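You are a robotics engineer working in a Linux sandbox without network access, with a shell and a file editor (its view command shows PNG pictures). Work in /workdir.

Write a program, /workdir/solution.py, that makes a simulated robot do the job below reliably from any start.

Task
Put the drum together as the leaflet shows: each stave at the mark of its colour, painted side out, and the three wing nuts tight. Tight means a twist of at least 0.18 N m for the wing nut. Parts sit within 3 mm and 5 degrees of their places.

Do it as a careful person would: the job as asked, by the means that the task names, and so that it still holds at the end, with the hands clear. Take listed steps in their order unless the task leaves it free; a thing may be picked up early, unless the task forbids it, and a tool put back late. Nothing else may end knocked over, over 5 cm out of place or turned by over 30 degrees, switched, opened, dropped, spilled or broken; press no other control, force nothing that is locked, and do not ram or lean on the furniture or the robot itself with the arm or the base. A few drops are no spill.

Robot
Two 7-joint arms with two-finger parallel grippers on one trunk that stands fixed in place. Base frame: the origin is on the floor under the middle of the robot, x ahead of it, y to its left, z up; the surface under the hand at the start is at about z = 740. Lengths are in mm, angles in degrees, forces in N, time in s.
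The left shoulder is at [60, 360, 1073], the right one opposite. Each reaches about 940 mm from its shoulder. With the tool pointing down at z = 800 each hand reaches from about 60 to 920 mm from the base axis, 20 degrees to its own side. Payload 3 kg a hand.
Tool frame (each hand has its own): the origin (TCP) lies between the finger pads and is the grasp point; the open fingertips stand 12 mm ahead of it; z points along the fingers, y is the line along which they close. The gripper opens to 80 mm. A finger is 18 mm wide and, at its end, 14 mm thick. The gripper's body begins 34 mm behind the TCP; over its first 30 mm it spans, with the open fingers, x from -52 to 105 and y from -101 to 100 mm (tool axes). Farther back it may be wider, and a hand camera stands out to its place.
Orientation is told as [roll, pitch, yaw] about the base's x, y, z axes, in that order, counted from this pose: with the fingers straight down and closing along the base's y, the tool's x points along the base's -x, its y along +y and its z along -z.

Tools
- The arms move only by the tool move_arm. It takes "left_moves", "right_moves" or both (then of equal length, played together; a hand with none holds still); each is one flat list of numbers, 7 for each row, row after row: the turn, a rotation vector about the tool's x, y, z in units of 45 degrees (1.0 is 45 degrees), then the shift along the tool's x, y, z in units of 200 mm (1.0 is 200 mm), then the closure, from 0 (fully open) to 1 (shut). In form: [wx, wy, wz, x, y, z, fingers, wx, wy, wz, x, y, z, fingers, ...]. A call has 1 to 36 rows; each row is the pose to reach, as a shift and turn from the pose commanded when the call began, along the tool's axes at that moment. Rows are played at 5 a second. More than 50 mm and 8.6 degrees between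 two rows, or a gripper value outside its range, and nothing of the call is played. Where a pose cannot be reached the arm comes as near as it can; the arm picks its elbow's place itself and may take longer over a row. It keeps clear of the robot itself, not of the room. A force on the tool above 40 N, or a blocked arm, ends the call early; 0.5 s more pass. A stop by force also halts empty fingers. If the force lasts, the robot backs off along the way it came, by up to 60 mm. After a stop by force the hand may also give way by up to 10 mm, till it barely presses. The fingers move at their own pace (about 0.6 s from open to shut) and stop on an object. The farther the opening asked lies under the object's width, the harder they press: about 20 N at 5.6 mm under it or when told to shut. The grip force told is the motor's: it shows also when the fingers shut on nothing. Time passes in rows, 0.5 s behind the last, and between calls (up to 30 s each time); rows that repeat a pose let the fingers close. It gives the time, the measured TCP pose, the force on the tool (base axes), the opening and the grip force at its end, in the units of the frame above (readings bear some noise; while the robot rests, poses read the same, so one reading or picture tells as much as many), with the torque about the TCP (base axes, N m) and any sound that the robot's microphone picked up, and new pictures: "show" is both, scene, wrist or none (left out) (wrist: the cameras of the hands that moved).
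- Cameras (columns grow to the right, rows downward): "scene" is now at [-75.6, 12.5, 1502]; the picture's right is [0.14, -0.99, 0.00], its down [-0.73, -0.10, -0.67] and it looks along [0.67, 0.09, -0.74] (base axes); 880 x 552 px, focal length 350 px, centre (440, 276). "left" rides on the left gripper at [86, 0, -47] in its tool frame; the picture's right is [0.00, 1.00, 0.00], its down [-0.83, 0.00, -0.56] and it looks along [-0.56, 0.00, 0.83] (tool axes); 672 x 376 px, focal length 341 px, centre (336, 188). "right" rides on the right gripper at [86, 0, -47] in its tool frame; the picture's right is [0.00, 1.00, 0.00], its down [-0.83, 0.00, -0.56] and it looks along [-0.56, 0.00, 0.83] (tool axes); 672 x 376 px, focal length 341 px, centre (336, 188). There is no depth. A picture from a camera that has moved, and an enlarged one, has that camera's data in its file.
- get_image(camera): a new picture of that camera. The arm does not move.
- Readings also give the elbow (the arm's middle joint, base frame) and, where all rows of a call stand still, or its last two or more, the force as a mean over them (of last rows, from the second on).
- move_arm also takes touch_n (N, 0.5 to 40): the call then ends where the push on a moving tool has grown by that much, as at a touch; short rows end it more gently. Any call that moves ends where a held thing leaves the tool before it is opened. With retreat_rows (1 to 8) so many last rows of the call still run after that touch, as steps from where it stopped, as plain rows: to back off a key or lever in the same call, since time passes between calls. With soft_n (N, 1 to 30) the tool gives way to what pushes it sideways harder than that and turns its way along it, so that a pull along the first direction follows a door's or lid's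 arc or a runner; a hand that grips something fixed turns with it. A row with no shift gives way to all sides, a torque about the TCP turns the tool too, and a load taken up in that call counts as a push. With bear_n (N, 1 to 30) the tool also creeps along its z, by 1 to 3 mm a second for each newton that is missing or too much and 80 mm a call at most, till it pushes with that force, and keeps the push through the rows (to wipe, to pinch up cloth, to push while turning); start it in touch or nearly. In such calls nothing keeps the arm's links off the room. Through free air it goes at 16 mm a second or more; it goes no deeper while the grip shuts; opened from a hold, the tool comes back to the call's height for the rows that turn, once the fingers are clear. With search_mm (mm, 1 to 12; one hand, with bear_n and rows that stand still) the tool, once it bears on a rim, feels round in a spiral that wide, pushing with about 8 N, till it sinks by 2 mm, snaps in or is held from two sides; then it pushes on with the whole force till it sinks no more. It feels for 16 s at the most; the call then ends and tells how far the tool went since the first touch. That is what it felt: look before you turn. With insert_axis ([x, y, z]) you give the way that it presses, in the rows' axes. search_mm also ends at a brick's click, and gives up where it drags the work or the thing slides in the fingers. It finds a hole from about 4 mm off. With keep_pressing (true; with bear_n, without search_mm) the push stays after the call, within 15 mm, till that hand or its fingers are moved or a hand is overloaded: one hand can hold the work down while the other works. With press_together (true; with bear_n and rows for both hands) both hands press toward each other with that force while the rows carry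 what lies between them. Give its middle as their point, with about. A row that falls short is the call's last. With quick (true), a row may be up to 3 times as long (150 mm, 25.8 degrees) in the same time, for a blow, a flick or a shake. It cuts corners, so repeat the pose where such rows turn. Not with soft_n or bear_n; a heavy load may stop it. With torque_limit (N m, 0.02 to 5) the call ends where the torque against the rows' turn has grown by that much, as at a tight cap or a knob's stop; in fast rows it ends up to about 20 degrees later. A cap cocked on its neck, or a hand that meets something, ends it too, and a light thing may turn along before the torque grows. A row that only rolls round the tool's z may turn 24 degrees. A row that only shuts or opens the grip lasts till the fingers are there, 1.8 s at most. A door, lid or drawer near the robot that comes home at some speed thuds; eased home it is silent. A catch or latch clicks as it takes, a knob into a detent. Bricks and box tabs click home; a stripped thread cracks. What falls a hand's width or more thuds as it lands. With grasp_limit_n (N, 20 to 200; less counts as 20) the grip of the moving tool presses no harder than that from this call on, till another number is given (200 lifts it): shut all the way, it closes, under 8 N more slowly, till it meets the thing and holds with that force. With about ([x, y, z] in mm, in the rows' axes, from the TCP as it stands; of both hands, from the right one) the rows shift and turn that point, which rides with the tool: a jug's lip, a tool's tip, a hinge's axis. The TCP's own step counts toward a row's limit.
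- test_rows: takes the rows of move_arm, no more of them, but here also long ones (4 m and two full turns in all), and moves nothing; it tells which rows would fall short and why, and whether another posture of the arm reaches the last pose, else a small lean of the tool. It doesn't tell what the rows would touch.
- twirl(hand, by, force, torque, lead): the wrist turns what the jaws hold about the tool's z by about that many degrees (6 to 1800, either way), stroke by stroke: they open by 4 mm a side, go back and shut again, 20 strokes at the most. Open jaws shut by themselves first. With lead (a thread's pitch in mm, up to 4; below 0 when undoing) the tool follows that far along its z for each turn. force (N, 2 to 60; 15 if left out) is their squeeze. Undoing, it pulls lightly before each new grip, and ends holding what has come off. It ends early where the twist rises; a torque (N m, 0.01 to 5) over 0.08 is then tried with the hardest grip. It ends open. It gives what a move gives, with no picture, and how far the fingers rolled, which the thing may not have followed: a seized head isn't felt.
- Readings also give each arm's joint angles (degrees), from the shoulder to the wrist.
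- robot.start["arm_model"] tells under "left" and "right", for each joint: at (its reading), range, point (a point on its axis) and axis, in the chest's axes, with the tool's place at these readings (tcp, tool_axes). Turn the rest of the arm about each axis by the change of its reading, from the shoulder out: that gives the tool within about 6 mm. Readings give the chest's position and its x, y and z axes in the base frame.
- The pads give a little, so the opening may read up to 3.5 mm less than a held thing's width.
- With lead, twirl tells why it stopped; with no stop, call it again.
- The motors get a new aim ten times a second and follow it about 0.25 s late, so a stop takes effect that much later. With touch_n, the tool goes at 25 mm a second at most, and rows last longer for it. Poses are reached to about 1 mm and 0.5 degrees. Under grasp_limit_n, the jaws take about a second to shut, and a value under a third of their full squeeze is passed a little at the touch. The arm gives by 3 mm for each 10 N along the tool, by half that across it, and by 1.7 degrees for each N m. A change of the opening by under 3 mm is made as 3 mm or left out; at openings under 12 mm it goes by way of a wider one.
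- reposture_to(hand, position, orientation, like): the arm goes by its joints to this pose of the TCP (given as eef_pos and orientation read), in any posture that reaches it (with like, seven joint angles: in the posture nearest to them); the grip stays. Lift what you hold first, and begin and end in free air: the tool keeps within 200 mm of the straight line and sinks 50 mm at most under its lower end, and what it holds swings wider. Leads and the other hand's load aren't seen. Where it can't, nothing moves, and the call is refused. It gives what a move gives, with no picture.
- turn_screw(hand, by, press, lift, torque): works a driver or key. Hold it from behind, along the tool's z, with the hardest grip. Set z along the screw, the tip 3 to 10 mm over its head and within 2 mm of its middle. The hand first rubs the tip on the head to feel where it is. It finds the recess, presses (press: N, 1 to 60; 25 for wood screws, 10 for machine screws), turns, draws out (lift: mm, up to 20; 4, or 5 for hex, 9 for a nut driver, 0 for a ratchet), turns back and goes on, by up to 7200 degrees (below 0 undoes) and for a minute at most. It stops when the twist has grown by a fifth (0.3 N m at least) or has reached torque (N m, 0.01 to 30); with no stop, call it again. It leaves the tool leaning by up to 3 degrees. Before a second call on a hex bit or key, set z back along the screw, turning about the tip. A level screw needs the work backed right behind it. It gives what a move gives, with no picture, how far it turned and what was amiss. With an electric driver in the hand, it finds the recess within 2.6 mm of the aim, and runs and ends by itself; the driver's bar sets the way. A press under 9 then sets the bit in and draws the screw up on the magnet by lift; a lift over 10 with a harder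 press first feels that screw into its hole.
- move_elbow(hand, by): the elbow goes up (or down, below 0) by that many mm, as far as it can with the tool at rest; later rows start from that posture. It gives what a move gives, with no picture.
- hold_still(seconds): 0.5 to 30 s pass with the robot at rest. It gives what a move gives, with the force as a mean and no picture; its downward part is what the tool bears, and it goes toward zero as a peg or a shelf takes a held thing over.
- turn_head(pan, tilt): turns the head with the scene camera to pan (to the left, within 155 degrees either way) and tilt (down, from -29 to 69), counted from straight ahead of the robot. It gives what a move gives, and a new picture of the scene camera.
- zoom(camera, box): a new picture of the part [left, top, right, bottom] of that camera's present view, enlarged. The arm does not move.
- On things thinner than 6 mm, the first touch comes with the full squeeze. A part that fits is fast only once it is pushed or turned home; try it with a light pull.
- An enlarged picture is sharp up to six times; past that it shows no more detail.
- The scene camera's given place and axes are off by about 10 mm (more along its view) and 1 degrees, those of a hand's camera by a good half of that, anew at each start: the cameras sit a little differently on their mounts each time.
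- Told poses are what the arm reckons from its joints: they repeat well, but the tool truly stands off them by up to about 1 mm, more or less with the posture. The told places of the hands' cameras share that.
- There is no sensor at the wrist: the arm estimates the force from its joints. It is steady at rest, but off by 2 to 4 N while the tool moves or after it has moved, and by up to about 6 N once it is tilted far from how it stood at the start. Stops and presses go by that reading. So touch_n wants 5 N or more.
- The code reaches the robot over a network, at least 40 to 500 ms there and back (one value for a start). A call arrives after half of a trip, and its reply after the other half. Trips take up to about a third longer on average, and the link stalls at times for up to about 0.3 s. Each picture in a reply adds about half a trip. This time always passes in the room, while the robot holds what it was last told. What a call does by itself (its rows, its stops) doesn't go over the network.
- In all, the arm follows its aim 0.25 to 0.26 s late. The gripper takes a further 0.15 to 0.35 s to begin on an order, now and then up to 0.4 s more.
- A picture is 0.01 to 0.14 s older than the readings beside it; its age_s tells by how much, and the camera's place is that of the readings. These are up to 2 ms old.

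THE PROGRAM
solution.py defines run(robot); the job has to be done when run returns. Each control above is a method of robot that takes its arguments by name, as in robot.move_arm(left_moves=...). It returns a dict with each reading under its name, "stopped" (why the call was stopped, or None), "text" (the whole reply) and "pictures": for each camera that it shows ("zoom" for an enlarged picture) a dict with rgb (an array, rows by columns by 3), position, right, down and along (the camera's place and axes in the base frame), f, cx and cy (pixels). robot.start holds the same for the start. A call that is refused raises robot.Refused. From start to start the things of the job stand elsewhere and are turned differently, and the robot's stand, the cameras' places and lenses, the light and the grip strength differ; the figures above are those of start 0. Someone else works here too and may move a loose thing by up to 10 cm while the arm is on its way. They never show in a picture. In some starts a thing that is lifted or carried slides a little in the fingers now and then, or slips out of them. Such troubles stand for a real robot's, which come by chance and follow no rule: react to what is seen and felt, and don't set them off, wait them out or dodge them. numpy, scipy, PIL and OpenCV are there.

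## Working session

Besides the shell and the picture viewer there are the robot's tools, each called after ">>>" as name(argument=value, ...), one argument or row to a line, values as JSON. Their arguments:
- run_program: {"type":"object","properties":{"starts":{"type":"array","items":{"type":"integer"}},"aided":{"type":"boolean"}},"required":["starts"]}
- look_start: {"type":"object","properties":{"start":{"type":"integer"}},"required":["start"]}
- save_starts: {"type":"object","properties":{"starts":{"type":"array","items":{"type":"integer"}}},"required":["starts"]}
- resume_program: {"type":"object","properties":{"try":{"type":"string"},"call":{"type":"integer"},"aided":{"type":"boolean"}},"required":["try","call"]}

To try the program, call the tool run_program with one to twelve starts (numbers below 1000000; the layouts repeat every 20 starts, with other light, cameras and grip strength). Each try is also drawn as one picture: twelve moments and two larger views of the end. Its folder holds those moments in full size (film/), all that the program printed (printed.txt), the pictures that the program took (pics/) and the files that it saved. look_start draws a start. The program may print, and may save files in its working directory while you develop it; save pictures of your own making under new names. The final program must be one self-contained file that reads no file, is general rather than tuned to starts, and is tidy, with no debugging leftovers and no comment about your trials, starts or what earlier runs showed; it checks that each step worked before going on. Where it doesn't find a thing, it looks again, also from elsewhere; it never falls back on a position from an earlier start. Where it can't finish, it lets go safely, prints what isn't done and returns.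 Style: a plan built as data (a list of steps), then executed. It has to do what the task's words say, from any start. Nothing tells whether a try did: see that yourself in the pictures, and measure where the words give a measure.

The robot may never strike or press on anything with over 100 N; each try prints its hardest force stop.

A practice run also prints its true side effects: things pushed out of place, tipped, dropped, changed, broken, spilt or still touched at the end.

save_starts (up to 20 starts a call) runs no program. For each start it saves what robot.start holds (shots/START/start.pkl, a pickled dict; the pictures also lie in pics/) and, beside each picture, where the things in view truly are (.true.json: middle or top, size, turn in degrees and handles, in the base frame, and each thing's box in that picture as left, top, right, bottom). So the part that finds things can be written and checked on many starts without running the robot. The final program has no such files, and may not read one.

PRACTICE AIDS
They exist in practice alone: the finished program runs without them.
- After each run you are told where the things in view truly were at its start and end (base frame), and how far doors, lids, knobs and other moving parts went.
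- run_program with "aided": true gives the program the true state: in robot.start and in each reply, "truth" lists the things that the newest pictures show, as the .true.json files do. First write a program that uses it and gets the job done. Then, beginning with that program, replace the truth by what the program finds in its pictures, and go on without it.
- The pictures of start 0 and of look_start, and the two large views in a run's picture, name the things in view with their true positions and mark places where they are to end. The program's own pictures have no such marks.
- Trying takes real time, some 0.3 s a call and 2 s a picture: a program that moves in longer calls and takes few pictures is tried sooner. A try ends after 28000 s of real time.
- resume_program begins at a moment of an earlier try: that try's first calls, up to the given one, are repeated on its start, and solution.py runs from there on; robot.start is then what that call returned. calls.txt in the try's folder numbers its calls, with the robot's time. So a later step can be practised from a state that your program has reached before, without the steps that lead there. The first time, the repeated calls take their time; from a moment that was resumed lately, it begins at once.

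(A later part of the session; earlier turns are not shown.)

View /workdir/v/a.png

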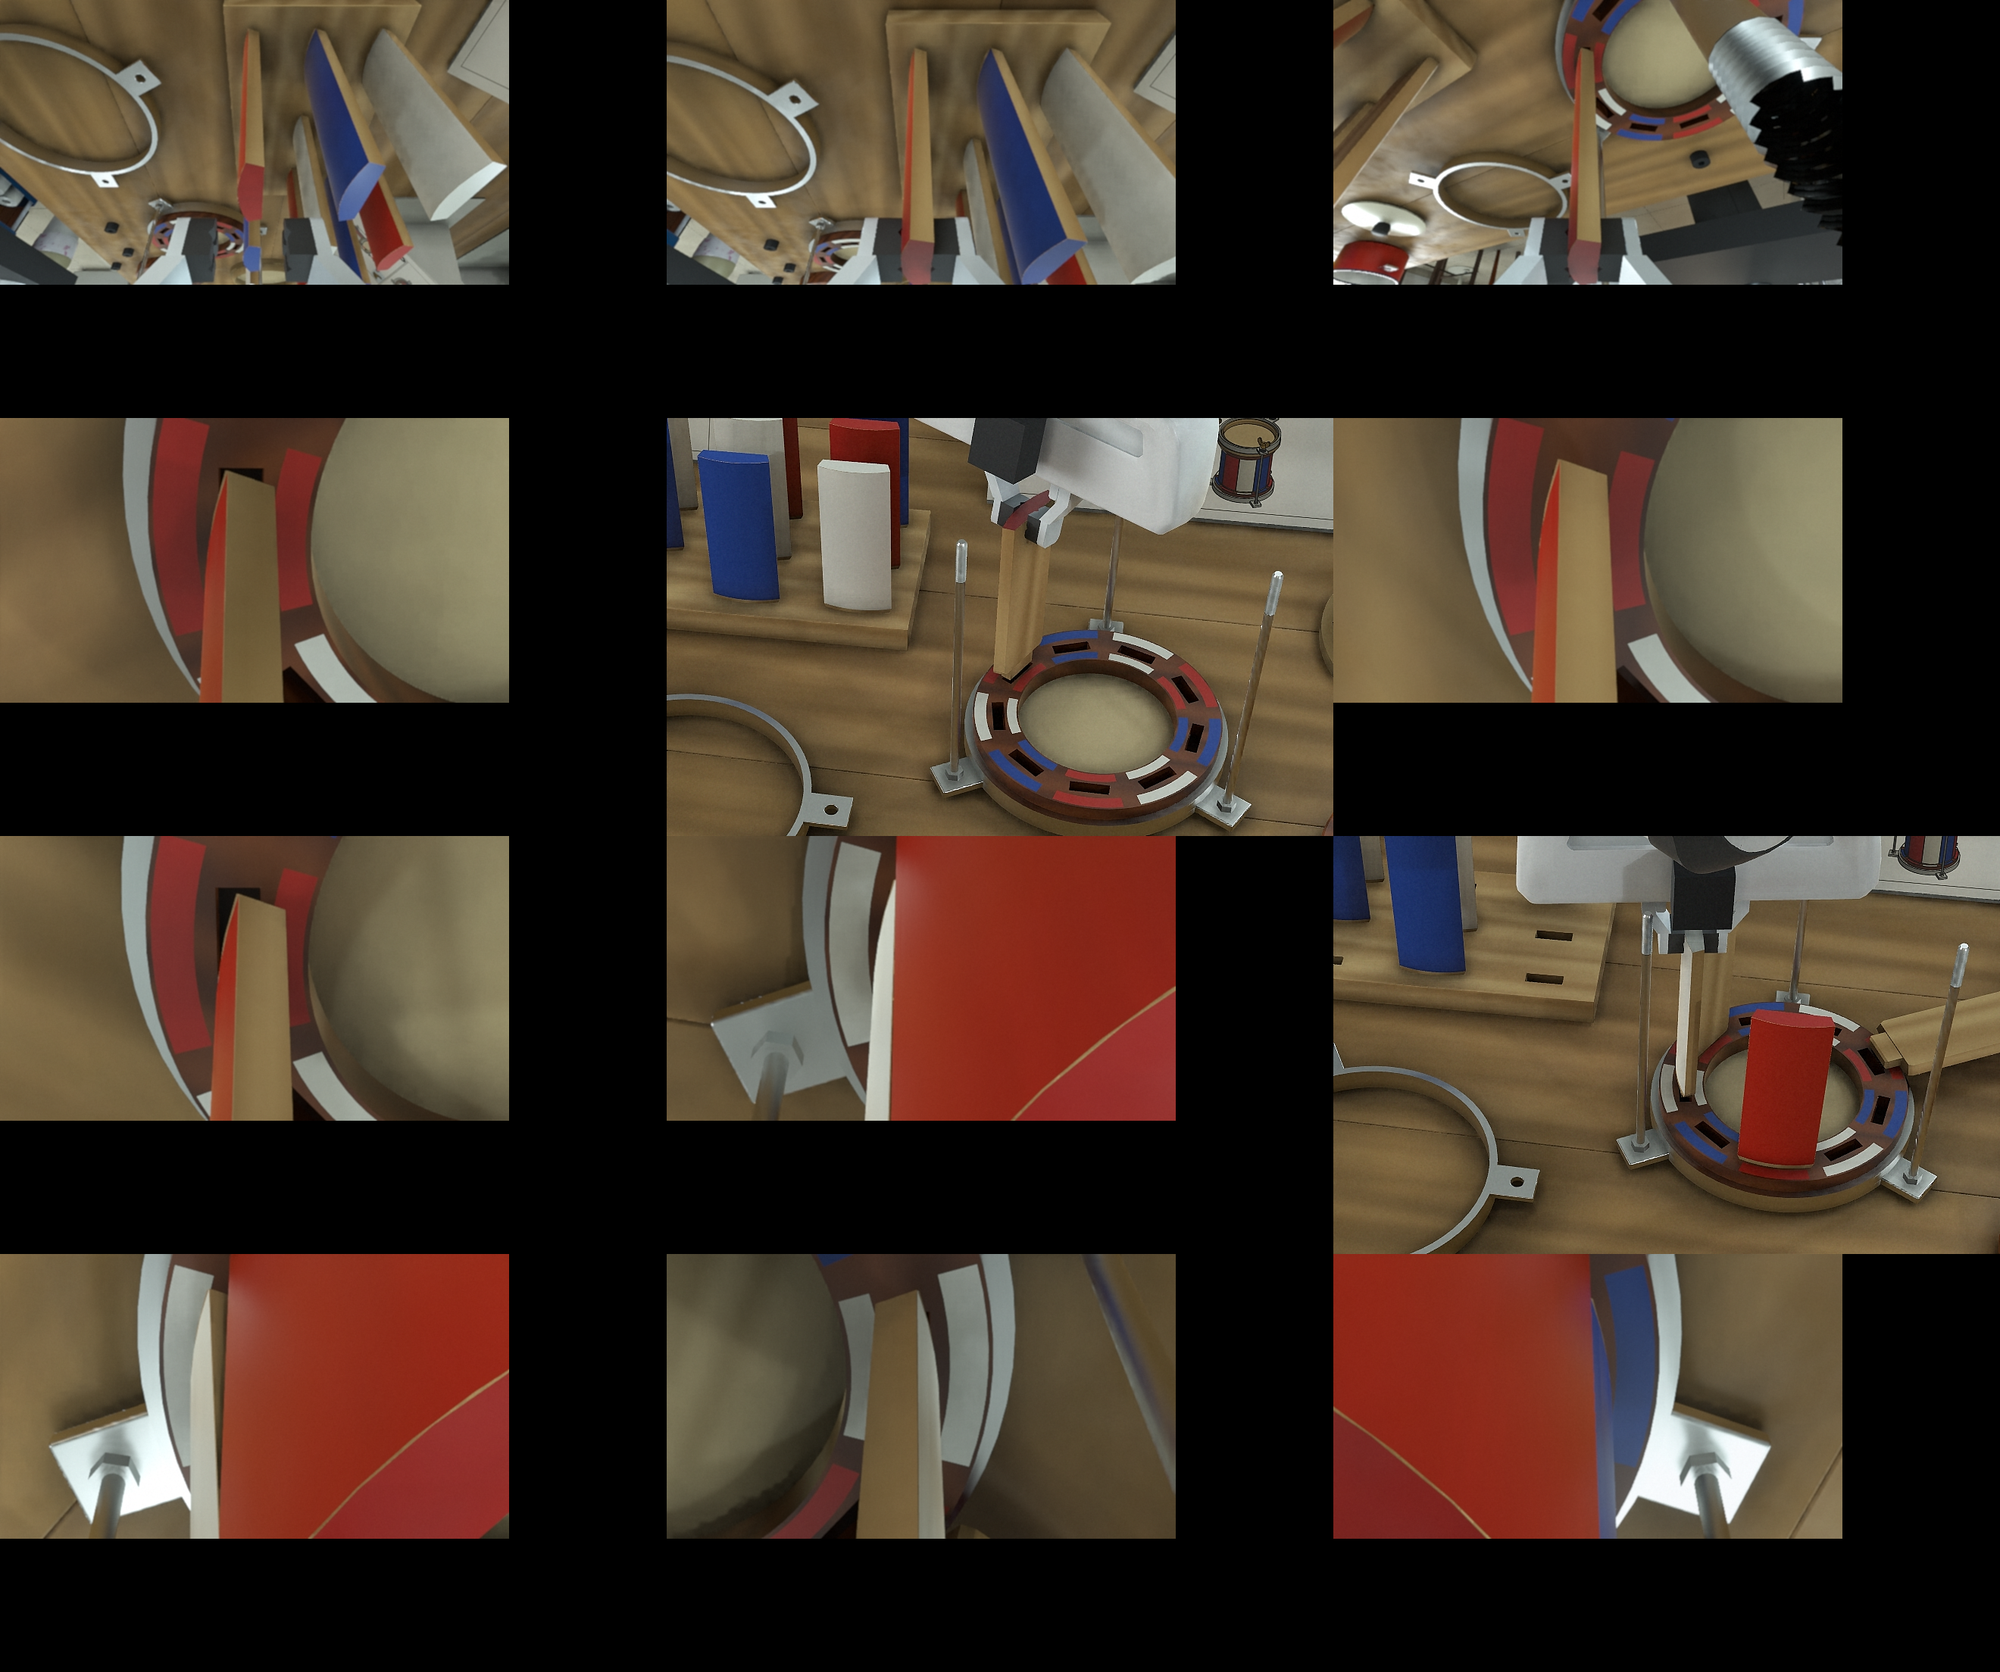

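```bash
cd /workdir; ls; cat lib1.py; cat dev.py; cat trk.py; cat mont.py
```

```text
ba0.py
ba1.py
ba2.py
dev.py
g1.py
g2.py
g3.py
g4.py
g5.py
g6.py
he0.npy
he1.npy
lib0.py
lib1.py
mont.py
pics
runs
shots
solution.py
start0
tools_show.py
trk.py
v
import numpy as np, time, pickle
from scipy.spatial.transform import Rotation as Rot
R0=np.diag([-1.,1,-1]); UP=np.array([0,0,1.])
SH={'left':np.array([60,360,1073.]),'right':np.array([60,-360,1073.])}
def rv(v): return Rot.from_rotvec(v,degrees=True).as_matrix()
def RM(o): return Rot.from_euler('xyz',o,degrees=True).as_matrix()@R0
def down(yaw=0,pitch=0,roll=0): return Rot.from_euler('z',yaw,degrees=True).as_matrix()@Rot.from_euler('xy',[roll,pitch],degrees=True).as_matrix()@R0
def split(h,p,R):
    z=R[:,2]; ax=np.cross(-UP,z); n=np.linalg.norm(ax)
    sw=ax/n*np.degrees(np.arctan2(n,-z[2])) if n>1e-9 else np.zeros(3)
    T=rv(sw).T@R@R0; tw=np.degrees(np.arctan2(T[1,0],T[0,0]))
    d=p-207*z-SH[h]; mid=np.degrees(np.arctan2(d[1],d[0]))+(-45 if h=='left' else 45)
    return sw,mid+(tw-mid+180)%360-180
def reach(h,p,R):
    d=np.array(p)-207*R[:,2]-SH[h]; a=d@R[:,2]
    return np.hypot(a,np.linalg.norm(d-a*R[:,2])-88)
class B:
    def __init__(s,robot):
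        s.r=robot; s.last=robot.start; s.g={h:1-s.last[h+'_gripper_width']/80 if s.last[h+'_gripper_force']<3 else 1 for h in('left','right')}
        s.g={h:min(1,max(0,v)) for h,v in s.g.items()}
        s.cmd={h:s.pose(h) for h in SH}; s.log=open('log.txt','w')
    def pose(s,h): return np.array(s.last[h+'_eef_pos']),RM(s.last[h+'_orientation'])
    def rep(s,h,tag=''):
        l=s.last; s.log.write(l['text']+'\n\n'); s.log.flush()
        ex=[x for x in l['text'].split('\n') if not any(k in x for k in('clock','_eef_pos','_orientation','_contact_f','_moment','_gripper_','_joint an','_elbow','chest ','head pan','joints allow'))]
        print(tag,h,'t',l['clock'],'at',l[h+'_eef_pos'],l[h+'_orientation'],'F',l[h+'_contact_force'],'M',l[h+'_moment'],'w',l[h+'_gripper_width'],l[h+'_gripper_force'],'q',np.round(l[h+'_joint angles']).astype(int).tolist(),ex)
    def go(s,h,p=None,R=None,w=None,step=40,astep=8,hold=0,strict=True,**kw):
        p0,Ra=s.cmd[h]
        p=p0 if p is None else np.array(p,float); R=Ra if R is None else R
        if w is not None: s.g[h]=float(np.clip(1-w/80,0,1))
        s0,t0=split(h,p0,Ra); s1,t1=split(h,p,R)
        n=max(1,int(np.ceil(max(np.linalg.norm(p-p0)/step,np.hypot(np.linalg.norm(s1-s0),t1-t0)/astep))))
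        P=[(p0+(p-p0)*i/n,rv(s0+(s1-s0)*i/n)@down(t0+(t1-t0)*i/n)) for i in list(range(1,n+1))+[n]*hold]
        while P:
            k=len(P) if len(P)<=36 and abs(t1-t0)<170 else min(20,len(P))
            ch,P=P[:k],P[k:]; p0,Ra=s.cmd[h]; rows=[]
            for q,Q in ch: rows+=list(Rot.from_matrix(Ra.T@Q).as_rotvec(degrees=True)/45)+list(Ra.T@(q-p0)/200)+[s.g[h]]
            s.last=s.r.move_arm(**{h+'_moves':[float(x) for x in rows]},**kw); s.cmd[h]=ch[-1]
            s.rep(h,str(p.round(1)))
            bad=s.last['stopped'] or 'out of reach' in s.last['text']
            if bad or 'bear_n' in kw or 'soft_n' in kw: s.cmd[h]=s.pose(h)
            if bad:
                if strict and 'touch_n' not in kw and 'torque_limit' not in kw and 'bear_n' not in kw: raise RuntimeError('fell short')
                break
        return s.last
    def still(s,h,t=0.5):
        s.last=s.r.hold_still(seconds=t); s.rep(h,'still'); return s.last
def proj(c,P):
    d=np.array(P,float)-c['position']; z=d@np.array(c['along'])
    return np.stack([c['cx']+c['f']*(d@np.array(c['right']))/z,c['cy']+c['f']*(d@np.array(c['down']))/z],-1)
CAMP=np.array([86.,0,-47]); CAMA=np.array([-0.5616,0,0.8274])
def viewpose(P,dist,yaw,pitch=0,roll=0):
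    R=down(yaw,pitch,roll)
    return np.array(P,float)-R@(CAMP+CAMA*dist),R
def zoomat(robot,h,c,P,k):
    u,v=proj(c,P); w=c['cx']/k; hh=c['cy']/k
    u=np.clip(u,w,2*c['cx']-w); v=np.clip(v,hh,2*c['cy']-hh)
    return robot.zoom(camera=h,box=[float(u-w),float(v-hh),float(u+w),float(v+hh)])['pictures']['zoom']
def pic(robot,h): return robot.get_image(camera=h)['pictures'][h]
def pol(r,a,z=0): return np.array([r*np.cos(np.radians(a)),r*np.sin(np.radians(a)),z])
def exact(b,h,p,R,**kw):
    b.go(h,p,R,hold=2,**kw)
    for _ in range(2):
        q,Q=b.pose(h); e=np.array(p)-q; E=R@Q.T
        if np.linalg.norm(e)<.25: break
        b.go(h,b.cmd[h][0]+e,E@b.cmd[h][1],hold=2)
def rel(b,h,d,**kw): return b.go(h,b.cmd[h][0]+np.array(d,float),**kw)
def okyaw(h,p,yaw):
    R=down(yaw); t=split(h,p,R)[1]; d=p-SH[h]; a=np.degrees(np.arctan2(d[1],d[0])); return abs(t-a-(-45 if h=='left' else 45))
import numpy as np, cv2, json, glob, pickle
from PIL import Image
from scipy.spatial.transform import Rotation as Rot
from scipy.optimize import least_squares
from scipy import ndimage as ndi
def load(f):
    c=json.load(open(f[:-4]+'.json')); c={k:(np.array(v,float) if isinstance(v,list) else v) for k,v in c.items()}
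    c['rgb']=np.array(Image.open(f).convert('RGB')); c['file']=f; return c
def axes(c):
    A=np.stack([c['right'],c['down'],c['along']],1); u,_,v=np.linalg.svd(A); return u@v
def fix(c,e):
    A=axes(c); d=dict(c); d['position']=c['position']+A@e[:3]; A=A@Rot.from_rotvec(e[3:6],degrees=True).as_matrix()
    d['right'],d['down'],d['along']=A.T; return d
def proj(c,P):
    d=np.array(P,float)-c['position']; z=d@c['along']
    return np.stack([c['cx']+c['f']*(d@c['right'])/z,c['cy']+c['f']*(d@c['down'])/z],-1)
def ray(c,uv):
    uv=np.array(uv,float); return c['along']+(uv[...,:1]-c['cx'])/c['f']*c['right']+(uv[...,1:]-c['cy'])/c['f']*c['down']
def onz(c,uv,z):
    d=ray(c,uv); return c['position']+d*((z-c['position'][2])/d[...,2:])
def samp(c,uv):
    uv=(uv-0.5).astype(np.float32); return cv2.remap(c['rgb'],uv[...,0],uv[...,1],cv2.INTER_LINEAR)
def rect(c,O,ex,ey,w,h,s,grid=None):
    a,b=np.meshgrid((np.arange(int(2*w*s))+.5)/s-w,h-(np.arange(int(2*h*s))+.5)/s)
    P=np.array(O,float)+a[...,None]*np.array(ex,float)+b[...,None]*np.array(ey,float)
    im=samp(c,proj(c,P))
    if grid:
        ov=im.copy()
        for g in np.arange(-(w//grid)*grid,w,grid):
            x=int((g+w)*s); cv2.line(ov,(x,0),(x,im.shape[0]),(0,255,255),1); cv2.putText(im,f'{g:g}',(x+2,12),0,.4,(255,255,255))
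        for g in np.arange(-(h//grid)*grid,h,grid):
            y=int((h-g)*s); cv2.line(ov,(0,y),(im.shape[1],y),(0,255,255),1); cv2.putText(im,f'{g:g}',(2,y-2),0,.4,(255,255,255))
        im=cv2.addWeighted(im,.75,ov,.25,0)
    return im
def save(f,ims,cols=2,maxw=2000):
    w=max(i.shape[1] for i in ims);h=max(i.shape[0] for i in ims); rows=-(-len(ims)//cols)
    W=np.zeros((h*rows,w*cols,3),np.uint8)
    for k,i in enumerate(ims): W[k//cols*h:k//cols*h+i.shape[0],k%cols*w:k%cols*w+i.shape[1]]=i
    if W.shape[1]>maxw: W=cv2.resize(W,(maxw,int(W.shape[0]*maxw/W.shape[1])),interpolation=cv2.INTER_AREA)
    Image.fromarray(W).save(f)
def tri(cs,uvs):
    A=np.zeros((3,3));b=np.zeros(3)
    for c,uv in zip(cs,uvs):
        d=ray(c,uv); d/=np.linalg.norm(d); M=np.eye(3)-np.outer(d,d); A+=M; b+=M@c['position']
    return np.linalg.solve(A,b)
from dev import *
def rv(v): return Rot.from_rotvec(v,degrees=True).as_matrix()
def rz(a): return rv([0,0,a])
def pol(r,a,z):
    a=np.radians(a); return np.stack(np.broadcast_arrays(r*np.cos(a),r*np.sin(a),z*1.0),-1)
def arc(r,z,a0=0,a1=360,n=72):
    a=a0+(np.arange(n)+.5)/n*(a1-a0); return pol(r,a,z),pol(1,a+90,0)
def seg(a,b,n,m=0.1):
    a,b=np.array(a,float),np.array(b,float); t=np.linspace(m,1-m,n)[:,None] if n>1 else np.array([[.5]])
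    return a+(b-a)*t,np.tile((b-a)/np.linalg.norm(b-a),(n,1))
def cat(L): return np.concatenate([l[0] for l in L]),np.concatenate([l[1] for l in L])
def cands(c,P,T,L,K=3,sig=1.0):
    uv=proj(c,P); t=proj(c,P+T*.05)-uv; t/=np.linalg.norm(t,axis=1,keepdims=True)+1e-12; n=np.stack([t[:,1],-t[:,0]],1)
    s=np.arange(-L-4,L+4.1,.5); im=c.setdefault('fl',c['rgb'].astype(np.float32))
    pr=0
    for k in(-2,-1,0,1,2):
        q=(uv[:,None]+s[:,None]*n[:,None]+k*t[:,None]-.5).astype(np.float32); pr=pr+cv2.remap(im,q[...,0],q[...,1],cv2.INTER_LINEAR,borderMode=cv2.BORDER_REPLICATE)/5
    g=np.linalg.norm(ndi.gaussian_filter1d(pr,sig*2,axis=1,order=1,mode='nearest'),axis=2)*2
    pk=np.zeros_like(g); pk[:,1:-1]=np.where((g[:,1:-1]>g[:,:-2])&(g[:,1:-1]>=g[:,2:]),g[:,1:-1],0); pk[:,abs(s)>L]=0
    i=np.argsort(-pk,1)[:,:K]; r=np.arange(len(P))[:,None]; i=np.clip(i,1,len(s)-2)
    a,b,d=g[r,i-1],g[r,i],g[r,i+1]; off=s[i]+.25*(a-d)/np.minimum(a-2*b+d,-1e-6)
    h,w=im.shape[:2]; ok=(uv[:,0]>3)&(uv[:,0]<w-3)&(uv[:,1]>3)&(uv[:,1]<h-3)&((P-c['position'])@c['along']>5)
    return uv,n,off,pk[r,i]*ok[:,None]
def gfit(x0,sd,fn,nv,Ls=(8,4,2,2),minstr=1.5,verbose=True):
    """fn(x,k)->(cam,P,T,mask)"""
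    x=np.array(x0,float); sd=np.array(sd,float)
    for L in Ls:
        D=[]
        for k in range(nv):
            c,P,T,m=fn(x,k); uv,n,off,st=cands(c,P,T,L)
            sc=st*np.exp(-.5*(off/(L*.6))**2); j=sc.argmax(1); r=np.arange(len(P))
            ok=(st[r,j]>minstr)&m; D.append((ok,(uv+n*off[r,j][:,None])[ok],n[ok]))
        def res(y):
            o=[]
            for k in range(nv):
                c,P,T,m=fn(y,k); ok,uv,n=D[k]; o.append(((proj(c,P[ok])-uv)*n).sum(1))
            return np.concatenate(o+[(y-x0)/sd*.3])
        s=least_squares(res,x,loss='cauchy',f_scale=max(.3,L/8),x_scale=np.minimum(sd,1),max_nfev=12); x=s.x
        if verbose: print(L,len(s.fun),np.median(abs(s.fun)).round(3),[round(float(np.median(abs(f))),2) for f in np.split(s.fun,np.cumsum([d[0].sum() for d in D]))[:-1] if len(f)])
    return x,np.sqrt(np.diag(np.linalg.pinv(s.jac.T@s.jac)))*.5
def draw(c,P,m=None,s=2,col=(0,255,0)):
    im=cv2.resize(c['rgb'],None,fx=s,fy=s,interpolation=cv2.INTER_CUBIC)
    for u in proj(c,P if m is None else P[m]):
        if np.all(abs(u)<5000): cv2.circle(im,tuple(np.round((u*s-.5)*16).astype(int)),16,col,-1,cv2.LINE_AA,4)
    return im
import sys
from PIL import Image
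out=sys.argv[1]; cols=int(sys.argv[2]); fs=sys.argv[3:]
ims=[Image.open(f).convert('RGB') for f in fs]
w=max(i.width for i in ims);h=max(i.height for i in ims)
rows=(len(ims)+cols-1)//cols
W=Image.new('RGB',(w*cols,h*rows))
for i,im in enumerate(ims): W.paste(im,((i%cols)*w,(i//cols)*h))
if W.width>2000: W=W.resize((2000,int(W.height*2000/W.width)),Image.LANCZOS)
W.save(out)
```

```bash
cd /workdir; wc -l solution.py; sed -n '/^def run/,$p' solution.py; ls runs; ls shots/0 shots/0/pics; cat shots/0/pics/*scene*.true.json | head -c 3000
```

```text
98 solution.py
def run(robot):
    b=B(robot); h='left'
    b.go('right',[400,-550,1100])
    C=np.array([629.4,6.1,886.4]); K=np.array([756.8,255.9,880]); ra=1.45
    col=dict(red=[(-1,1),(0,-1),(1,0)],white=[(-1,-1),(0,0),(1,1)],blue=[(-1,0),(0,1),(1,-1)])
    for name,a0 in (('red',60),('white',100),('blue',20)):
      for k,(i,j) in enumerate(col[name]):
        a=a0+120*k; S=K+pol(46*i,ra)+pol(78*j,ra+90); D=C+pol(63.4,a)
        s=min((-90,90),key=lambda s:max(okyaw(h,S,ra+s),okyaw(h,D,a+180+s)))
        t=-12 if name=='red' else 0
        Rg=down(ra+s,t); Rp=down(a+180+s,t)
        print(name,a,s,reach(h,S+[0,0,135],Rg),reach(h,D+[0,0,140],Rp))
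        b.go(h,S+[0,0,130],Rg,w=26)
        exact(b,h,S+[0,0,25],Rg)
        if k==0: pic(robot,h)
        rel(b,h,[0,0,-29],step=15,hold=1); b.go(h,w=0,hold=3)
        if k==0: pic(robot,h)
        rel(b,h,[0,0,20],step=8); rel(b,h,[0,0,120])
        b.go(h,[600,220,1090]); b.go(h,[600,150,1090],Rp);  b.go(h,[D[0]-10,D[1]+10,1080],Rp)
        b.go(h,D+pol(6,a)+[0,0,140]); b.go(h,D+pol(6,a)+[0,0,14],step=25)
        exact(b,h,D+[0,0,12],Rp)
        c=pic(robot,h); zoomat(robot,h,c,D-[0,0,115],4)
        if k==0:
            c=pic(robot,'scene'); zoomat(robot,'scene',c,D-[0,0,80],6)
        rel(b,h,[0,0,-20],step=4,touch_n=7); print('DEPTH',b.pose(h)[0]-D)
        b.go(h,w=24,hold=3); rel(b,h,[0,0,100],step=25)
        b.go(h,[600,200,1030])
    b.go(h,[400,550,1100],down())
    c=pic(robot,'scene'); zoomat(robot,'scene',c,C-[0,0,40],4)
002_start1
003_start0
004_start0
005_start0
006_start0
007_start0
008_start0
009_start0
010_start0
shots/0:
pics
start.pkl

shots/0/pics:
000_left.json
000_left.png
000_left.true.json
000_right.json
000_right.png
000_right.true.json
000_scene.json
000_scene.png
000_scene.true.json
{"time_s": 0.0, "things": [{"name": "drum base", "centre": [644.0, 5.0, 840.0], "size": [204.0, 195.0, 200.0], "yaw": -90.0, "tilt": 0, "foot_top_z": [740.0, 940.0], "box": [444, 199, 522, 296]}, {"name": "red stave", "centre": [709.0, 332.0, 814.0], "size": [47.0, 11.0, 132.0], "yaw": -89.0, "tilt": 0, "foot_top_z": [748.0, 880.0], "box": [367, 208, 387, 242]}, {"name": "white stave", "centre": [757.0, 255.0, 814.0], "size": [47.0, 11.0, 132.0], "yaw": -89.0, "tilt": 0, "foot_top_z": [748.0, 880.0], "box": [396, 201, 413, 235]}, {"name": "blue stave", "centre": [805.0, 179.0, 814.0], "size": [47.0, 11.0, 132.0], "yaw": -89.0, "tilt": 0, "foot_top_z": [748.0, 880.0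], "box": [424, 194, 439, 228]}, {"name": "red stave", "centre": [759.0, 177.0, 814.0], "size": [47.0, 11.0, 132.0], "yaw": -89.0, "tilt": 0, "foot_top_z": [748.0, 880.0], "box": [422, 203, 437, 237]}, {"name": "white stave", "centre": [801.0, 335.0, 814.0], "size": [47.0, 11.0, 132.0], "yaw": -89.0, "tilt": 0, "foot_top_z": [748.0, 880.0], "box": [386, 202, 393, 224]}, {"name": "blue stave", "centre": [711.0, 254.0, 814.0], "size": [47.0, 11.0, 132.0], "yaw": -89.0, "tilt": 0, "foot_top_z": [748.0, 880.0], "box": [393, 210, 411, 244]}, {"name": "red stave", "centre": [803.0, 257.0, 814.0], "size": [47.0, 11.0, 132.0], "yaw": -89.0, "tilt": 0, "foot_top_z": [748.0, 880.0], "box": [399, 193, 416, 226]}, {"name": "white stave", "centre": [713.0, 176.0, 814.0], "size": [47.0, 11.0, 132.0], "yaw": -89.0, "tilt": 0, "foot_top_z": [748.0, 880.0], "box": [419, 213, 435, 246]}, {"name": "blue stave", "centre": [755.0, 333.0, 814.0], "size": [47.0, 11.0, 132.0], "yaw": -89.0, "tilt": 0, "foot_top_z": [748.0, 880.0], "box": [371, 201, 390, 233]}, {"name": "bearing ring", "centre": [538.0, -213.0, 750.0], "size": [156.0, 156.0, 21.0], "yaw": -95.0, "tilt": 0, "foot_top_z": [740.0, 761.0], "box": [528, 282, 589, 332]}, {"name": "drum head", "centre": [754.0, -229.0, 751.0], "size": [173.0, 173.0, 22.0], "yaw": -95.0, "tilt": 0, "foot_top_z": [740.0, 762.0], "box": [529, 234, 587, 275]}, {"name": "tension hoop", "centre": [544.0, 267.0, 748.0], "size": [204.0, 196.0, 16.0], "yaw": -60.0, "tilt": 0, "foot_top_z": [740.0, 756.0], "box": [356, 259, 427, 313]}, {"name": "buffer", "centre": [421.0, -178.0, 746.0], "size": [20.0, 19.0, 12.0], "yaw": -21.0, "tilt": 0, "foot_top_z": [740.0, 752.0], "box": [542, 337, 551, 346]}, {"name": "buffer", "centre": [482.0, 12.0, 746.0], "size": [20.0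, 19.0, 12.0], "yaw": -109.0, "tilt": 0, "foot_top_z": [740.0, 752.0], "box": [470, 309, 477, 317]}, {"name": "buffer", "centre": [474.0, -97.0, 746.0], "size": [20.0, 19.0, 12.0], "yaw": 31.0, "tilt": 0, "foot_top_z": [740.0, 752.0], "box": [510, 316, 519, 325]}]}
```

```bash
cd /workdir; python mont.py v/all_a.png 3 $(for s in 0 1 2 3 4 5 6 7 8; do echo shots/$s/pics/000_scene.png; done); python mont.py v/all_b.png 3 $(for s in 9 10 11 12 13 14 15 16 17 18 19; do echo shots/$s/pics/000_scene.png; done); ls runs/003_start0/pics runs/007_start0/pics runs/008_start0/pics runs/009_start0/pics runs/010_start0/pics | grep -v json | tr '\n' ' '
```

```text
runs/003_start0/pics: 000_left.png 000_right.png 000_scene.png 004_scene.png 005_zoom.png 006_zoom.png 007_zoom.png 008_zoom.png 009_zoom.png 010_zoom.png 011_zoom.png 012_zoom.png 013_zoom.png 014_zoom.png 015_zoom.png 016_zoom.png  runs/007_start0/pics: 000_left.png 000_right.png 000_scene.png 005_right.png 006_zoom.png 009_right.png 010_zoom.png 014_right.png 015_zoom.png 019_right.png 020_zoom.png 025_right.png 026_zoom.png 034_right.png 035_zoom.png 039_right.png 040_zoom.png 044_right.png 045_zoom.png 049_right.png 050_zoom.png 054_right.png 055_zoom.png 059_right.png 060_zoom.png 065_right.png 066_zoom.png  runs/008_start0/pics: 070_right.png 071_zoom.png 075_right.png 076_zoom.png 080_right.png 081_zoom.png 085_right.png 086_zoom.png 091_right.png 092_zoom.png 095_scene.png 096_zoom.png 098_zoom.png 104_left.png 105_zoom.png 108_left.png 109_zoom.png 113_left.png 114_zoom.png 117_left.png 118_zoom.png 122_left.png 123_zoom.png 127_left.png 128_zoom.png 131_left.png 132_zoom.png 136_left.png 137_zoom.png 141_left.png 144_left.png 148_left.png  runs/009_start0/pics: 000_left.png 000_right.png 000_scene.png 005_right.png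 006_zoom.png 009_right.png 010_zoom.png 014_right.png 015_zoom.png 019_right.png 020_zoom.png 023_right.png 024_zoom.png 028_right.png 029_zoom.png 034_right.png 035_zoom.png 039_right.png 040_zoom.png 041_zoom.png 042_zoom.png 043_zoom.png 049_left.png 050_zoom.png 053_left.png 054_zoom.png 058_left.png 059_zoom.png 063_left.png 064_zoom.png 067_left.png 068_zoom.png 072_left.png 073_zoom.png 078_left.png 079_zoom.png 083_left.png 084_zoom.png 085_zoom.png 086_zoom.png 087_zoom.png 094_left.png 095_zoom.png 096_zoom.png 100_left.png 101_zoom.png 102_zoom.png 107_left.png 108_zoom.png 109_zoom.png 110_right.png 111_zoom.png  runs/010_start0/pics: 000_left.png 000_right.png 000_scene.png 007_left.png 011_left.png 025_left.png 026_zoom.png 027_scene.png 028_zoom.png 054_left.png 055_zoom.png 082_left.png 083_zoom.png 094_left.png 098_left.png 111_left.png 112_zoom.png 113_scene.png 114_zoom.png 138_left.png 139_zoom.png 165_left.png 166_zoom.png 177_left.png 181_left.png 193_left.png 194_zoom.png 195_scene.png 196_zoom.png 219_left.png 220_zoom.png 243_left.png 244_zoom.png 251_scene.png 252_zoom.png 
```

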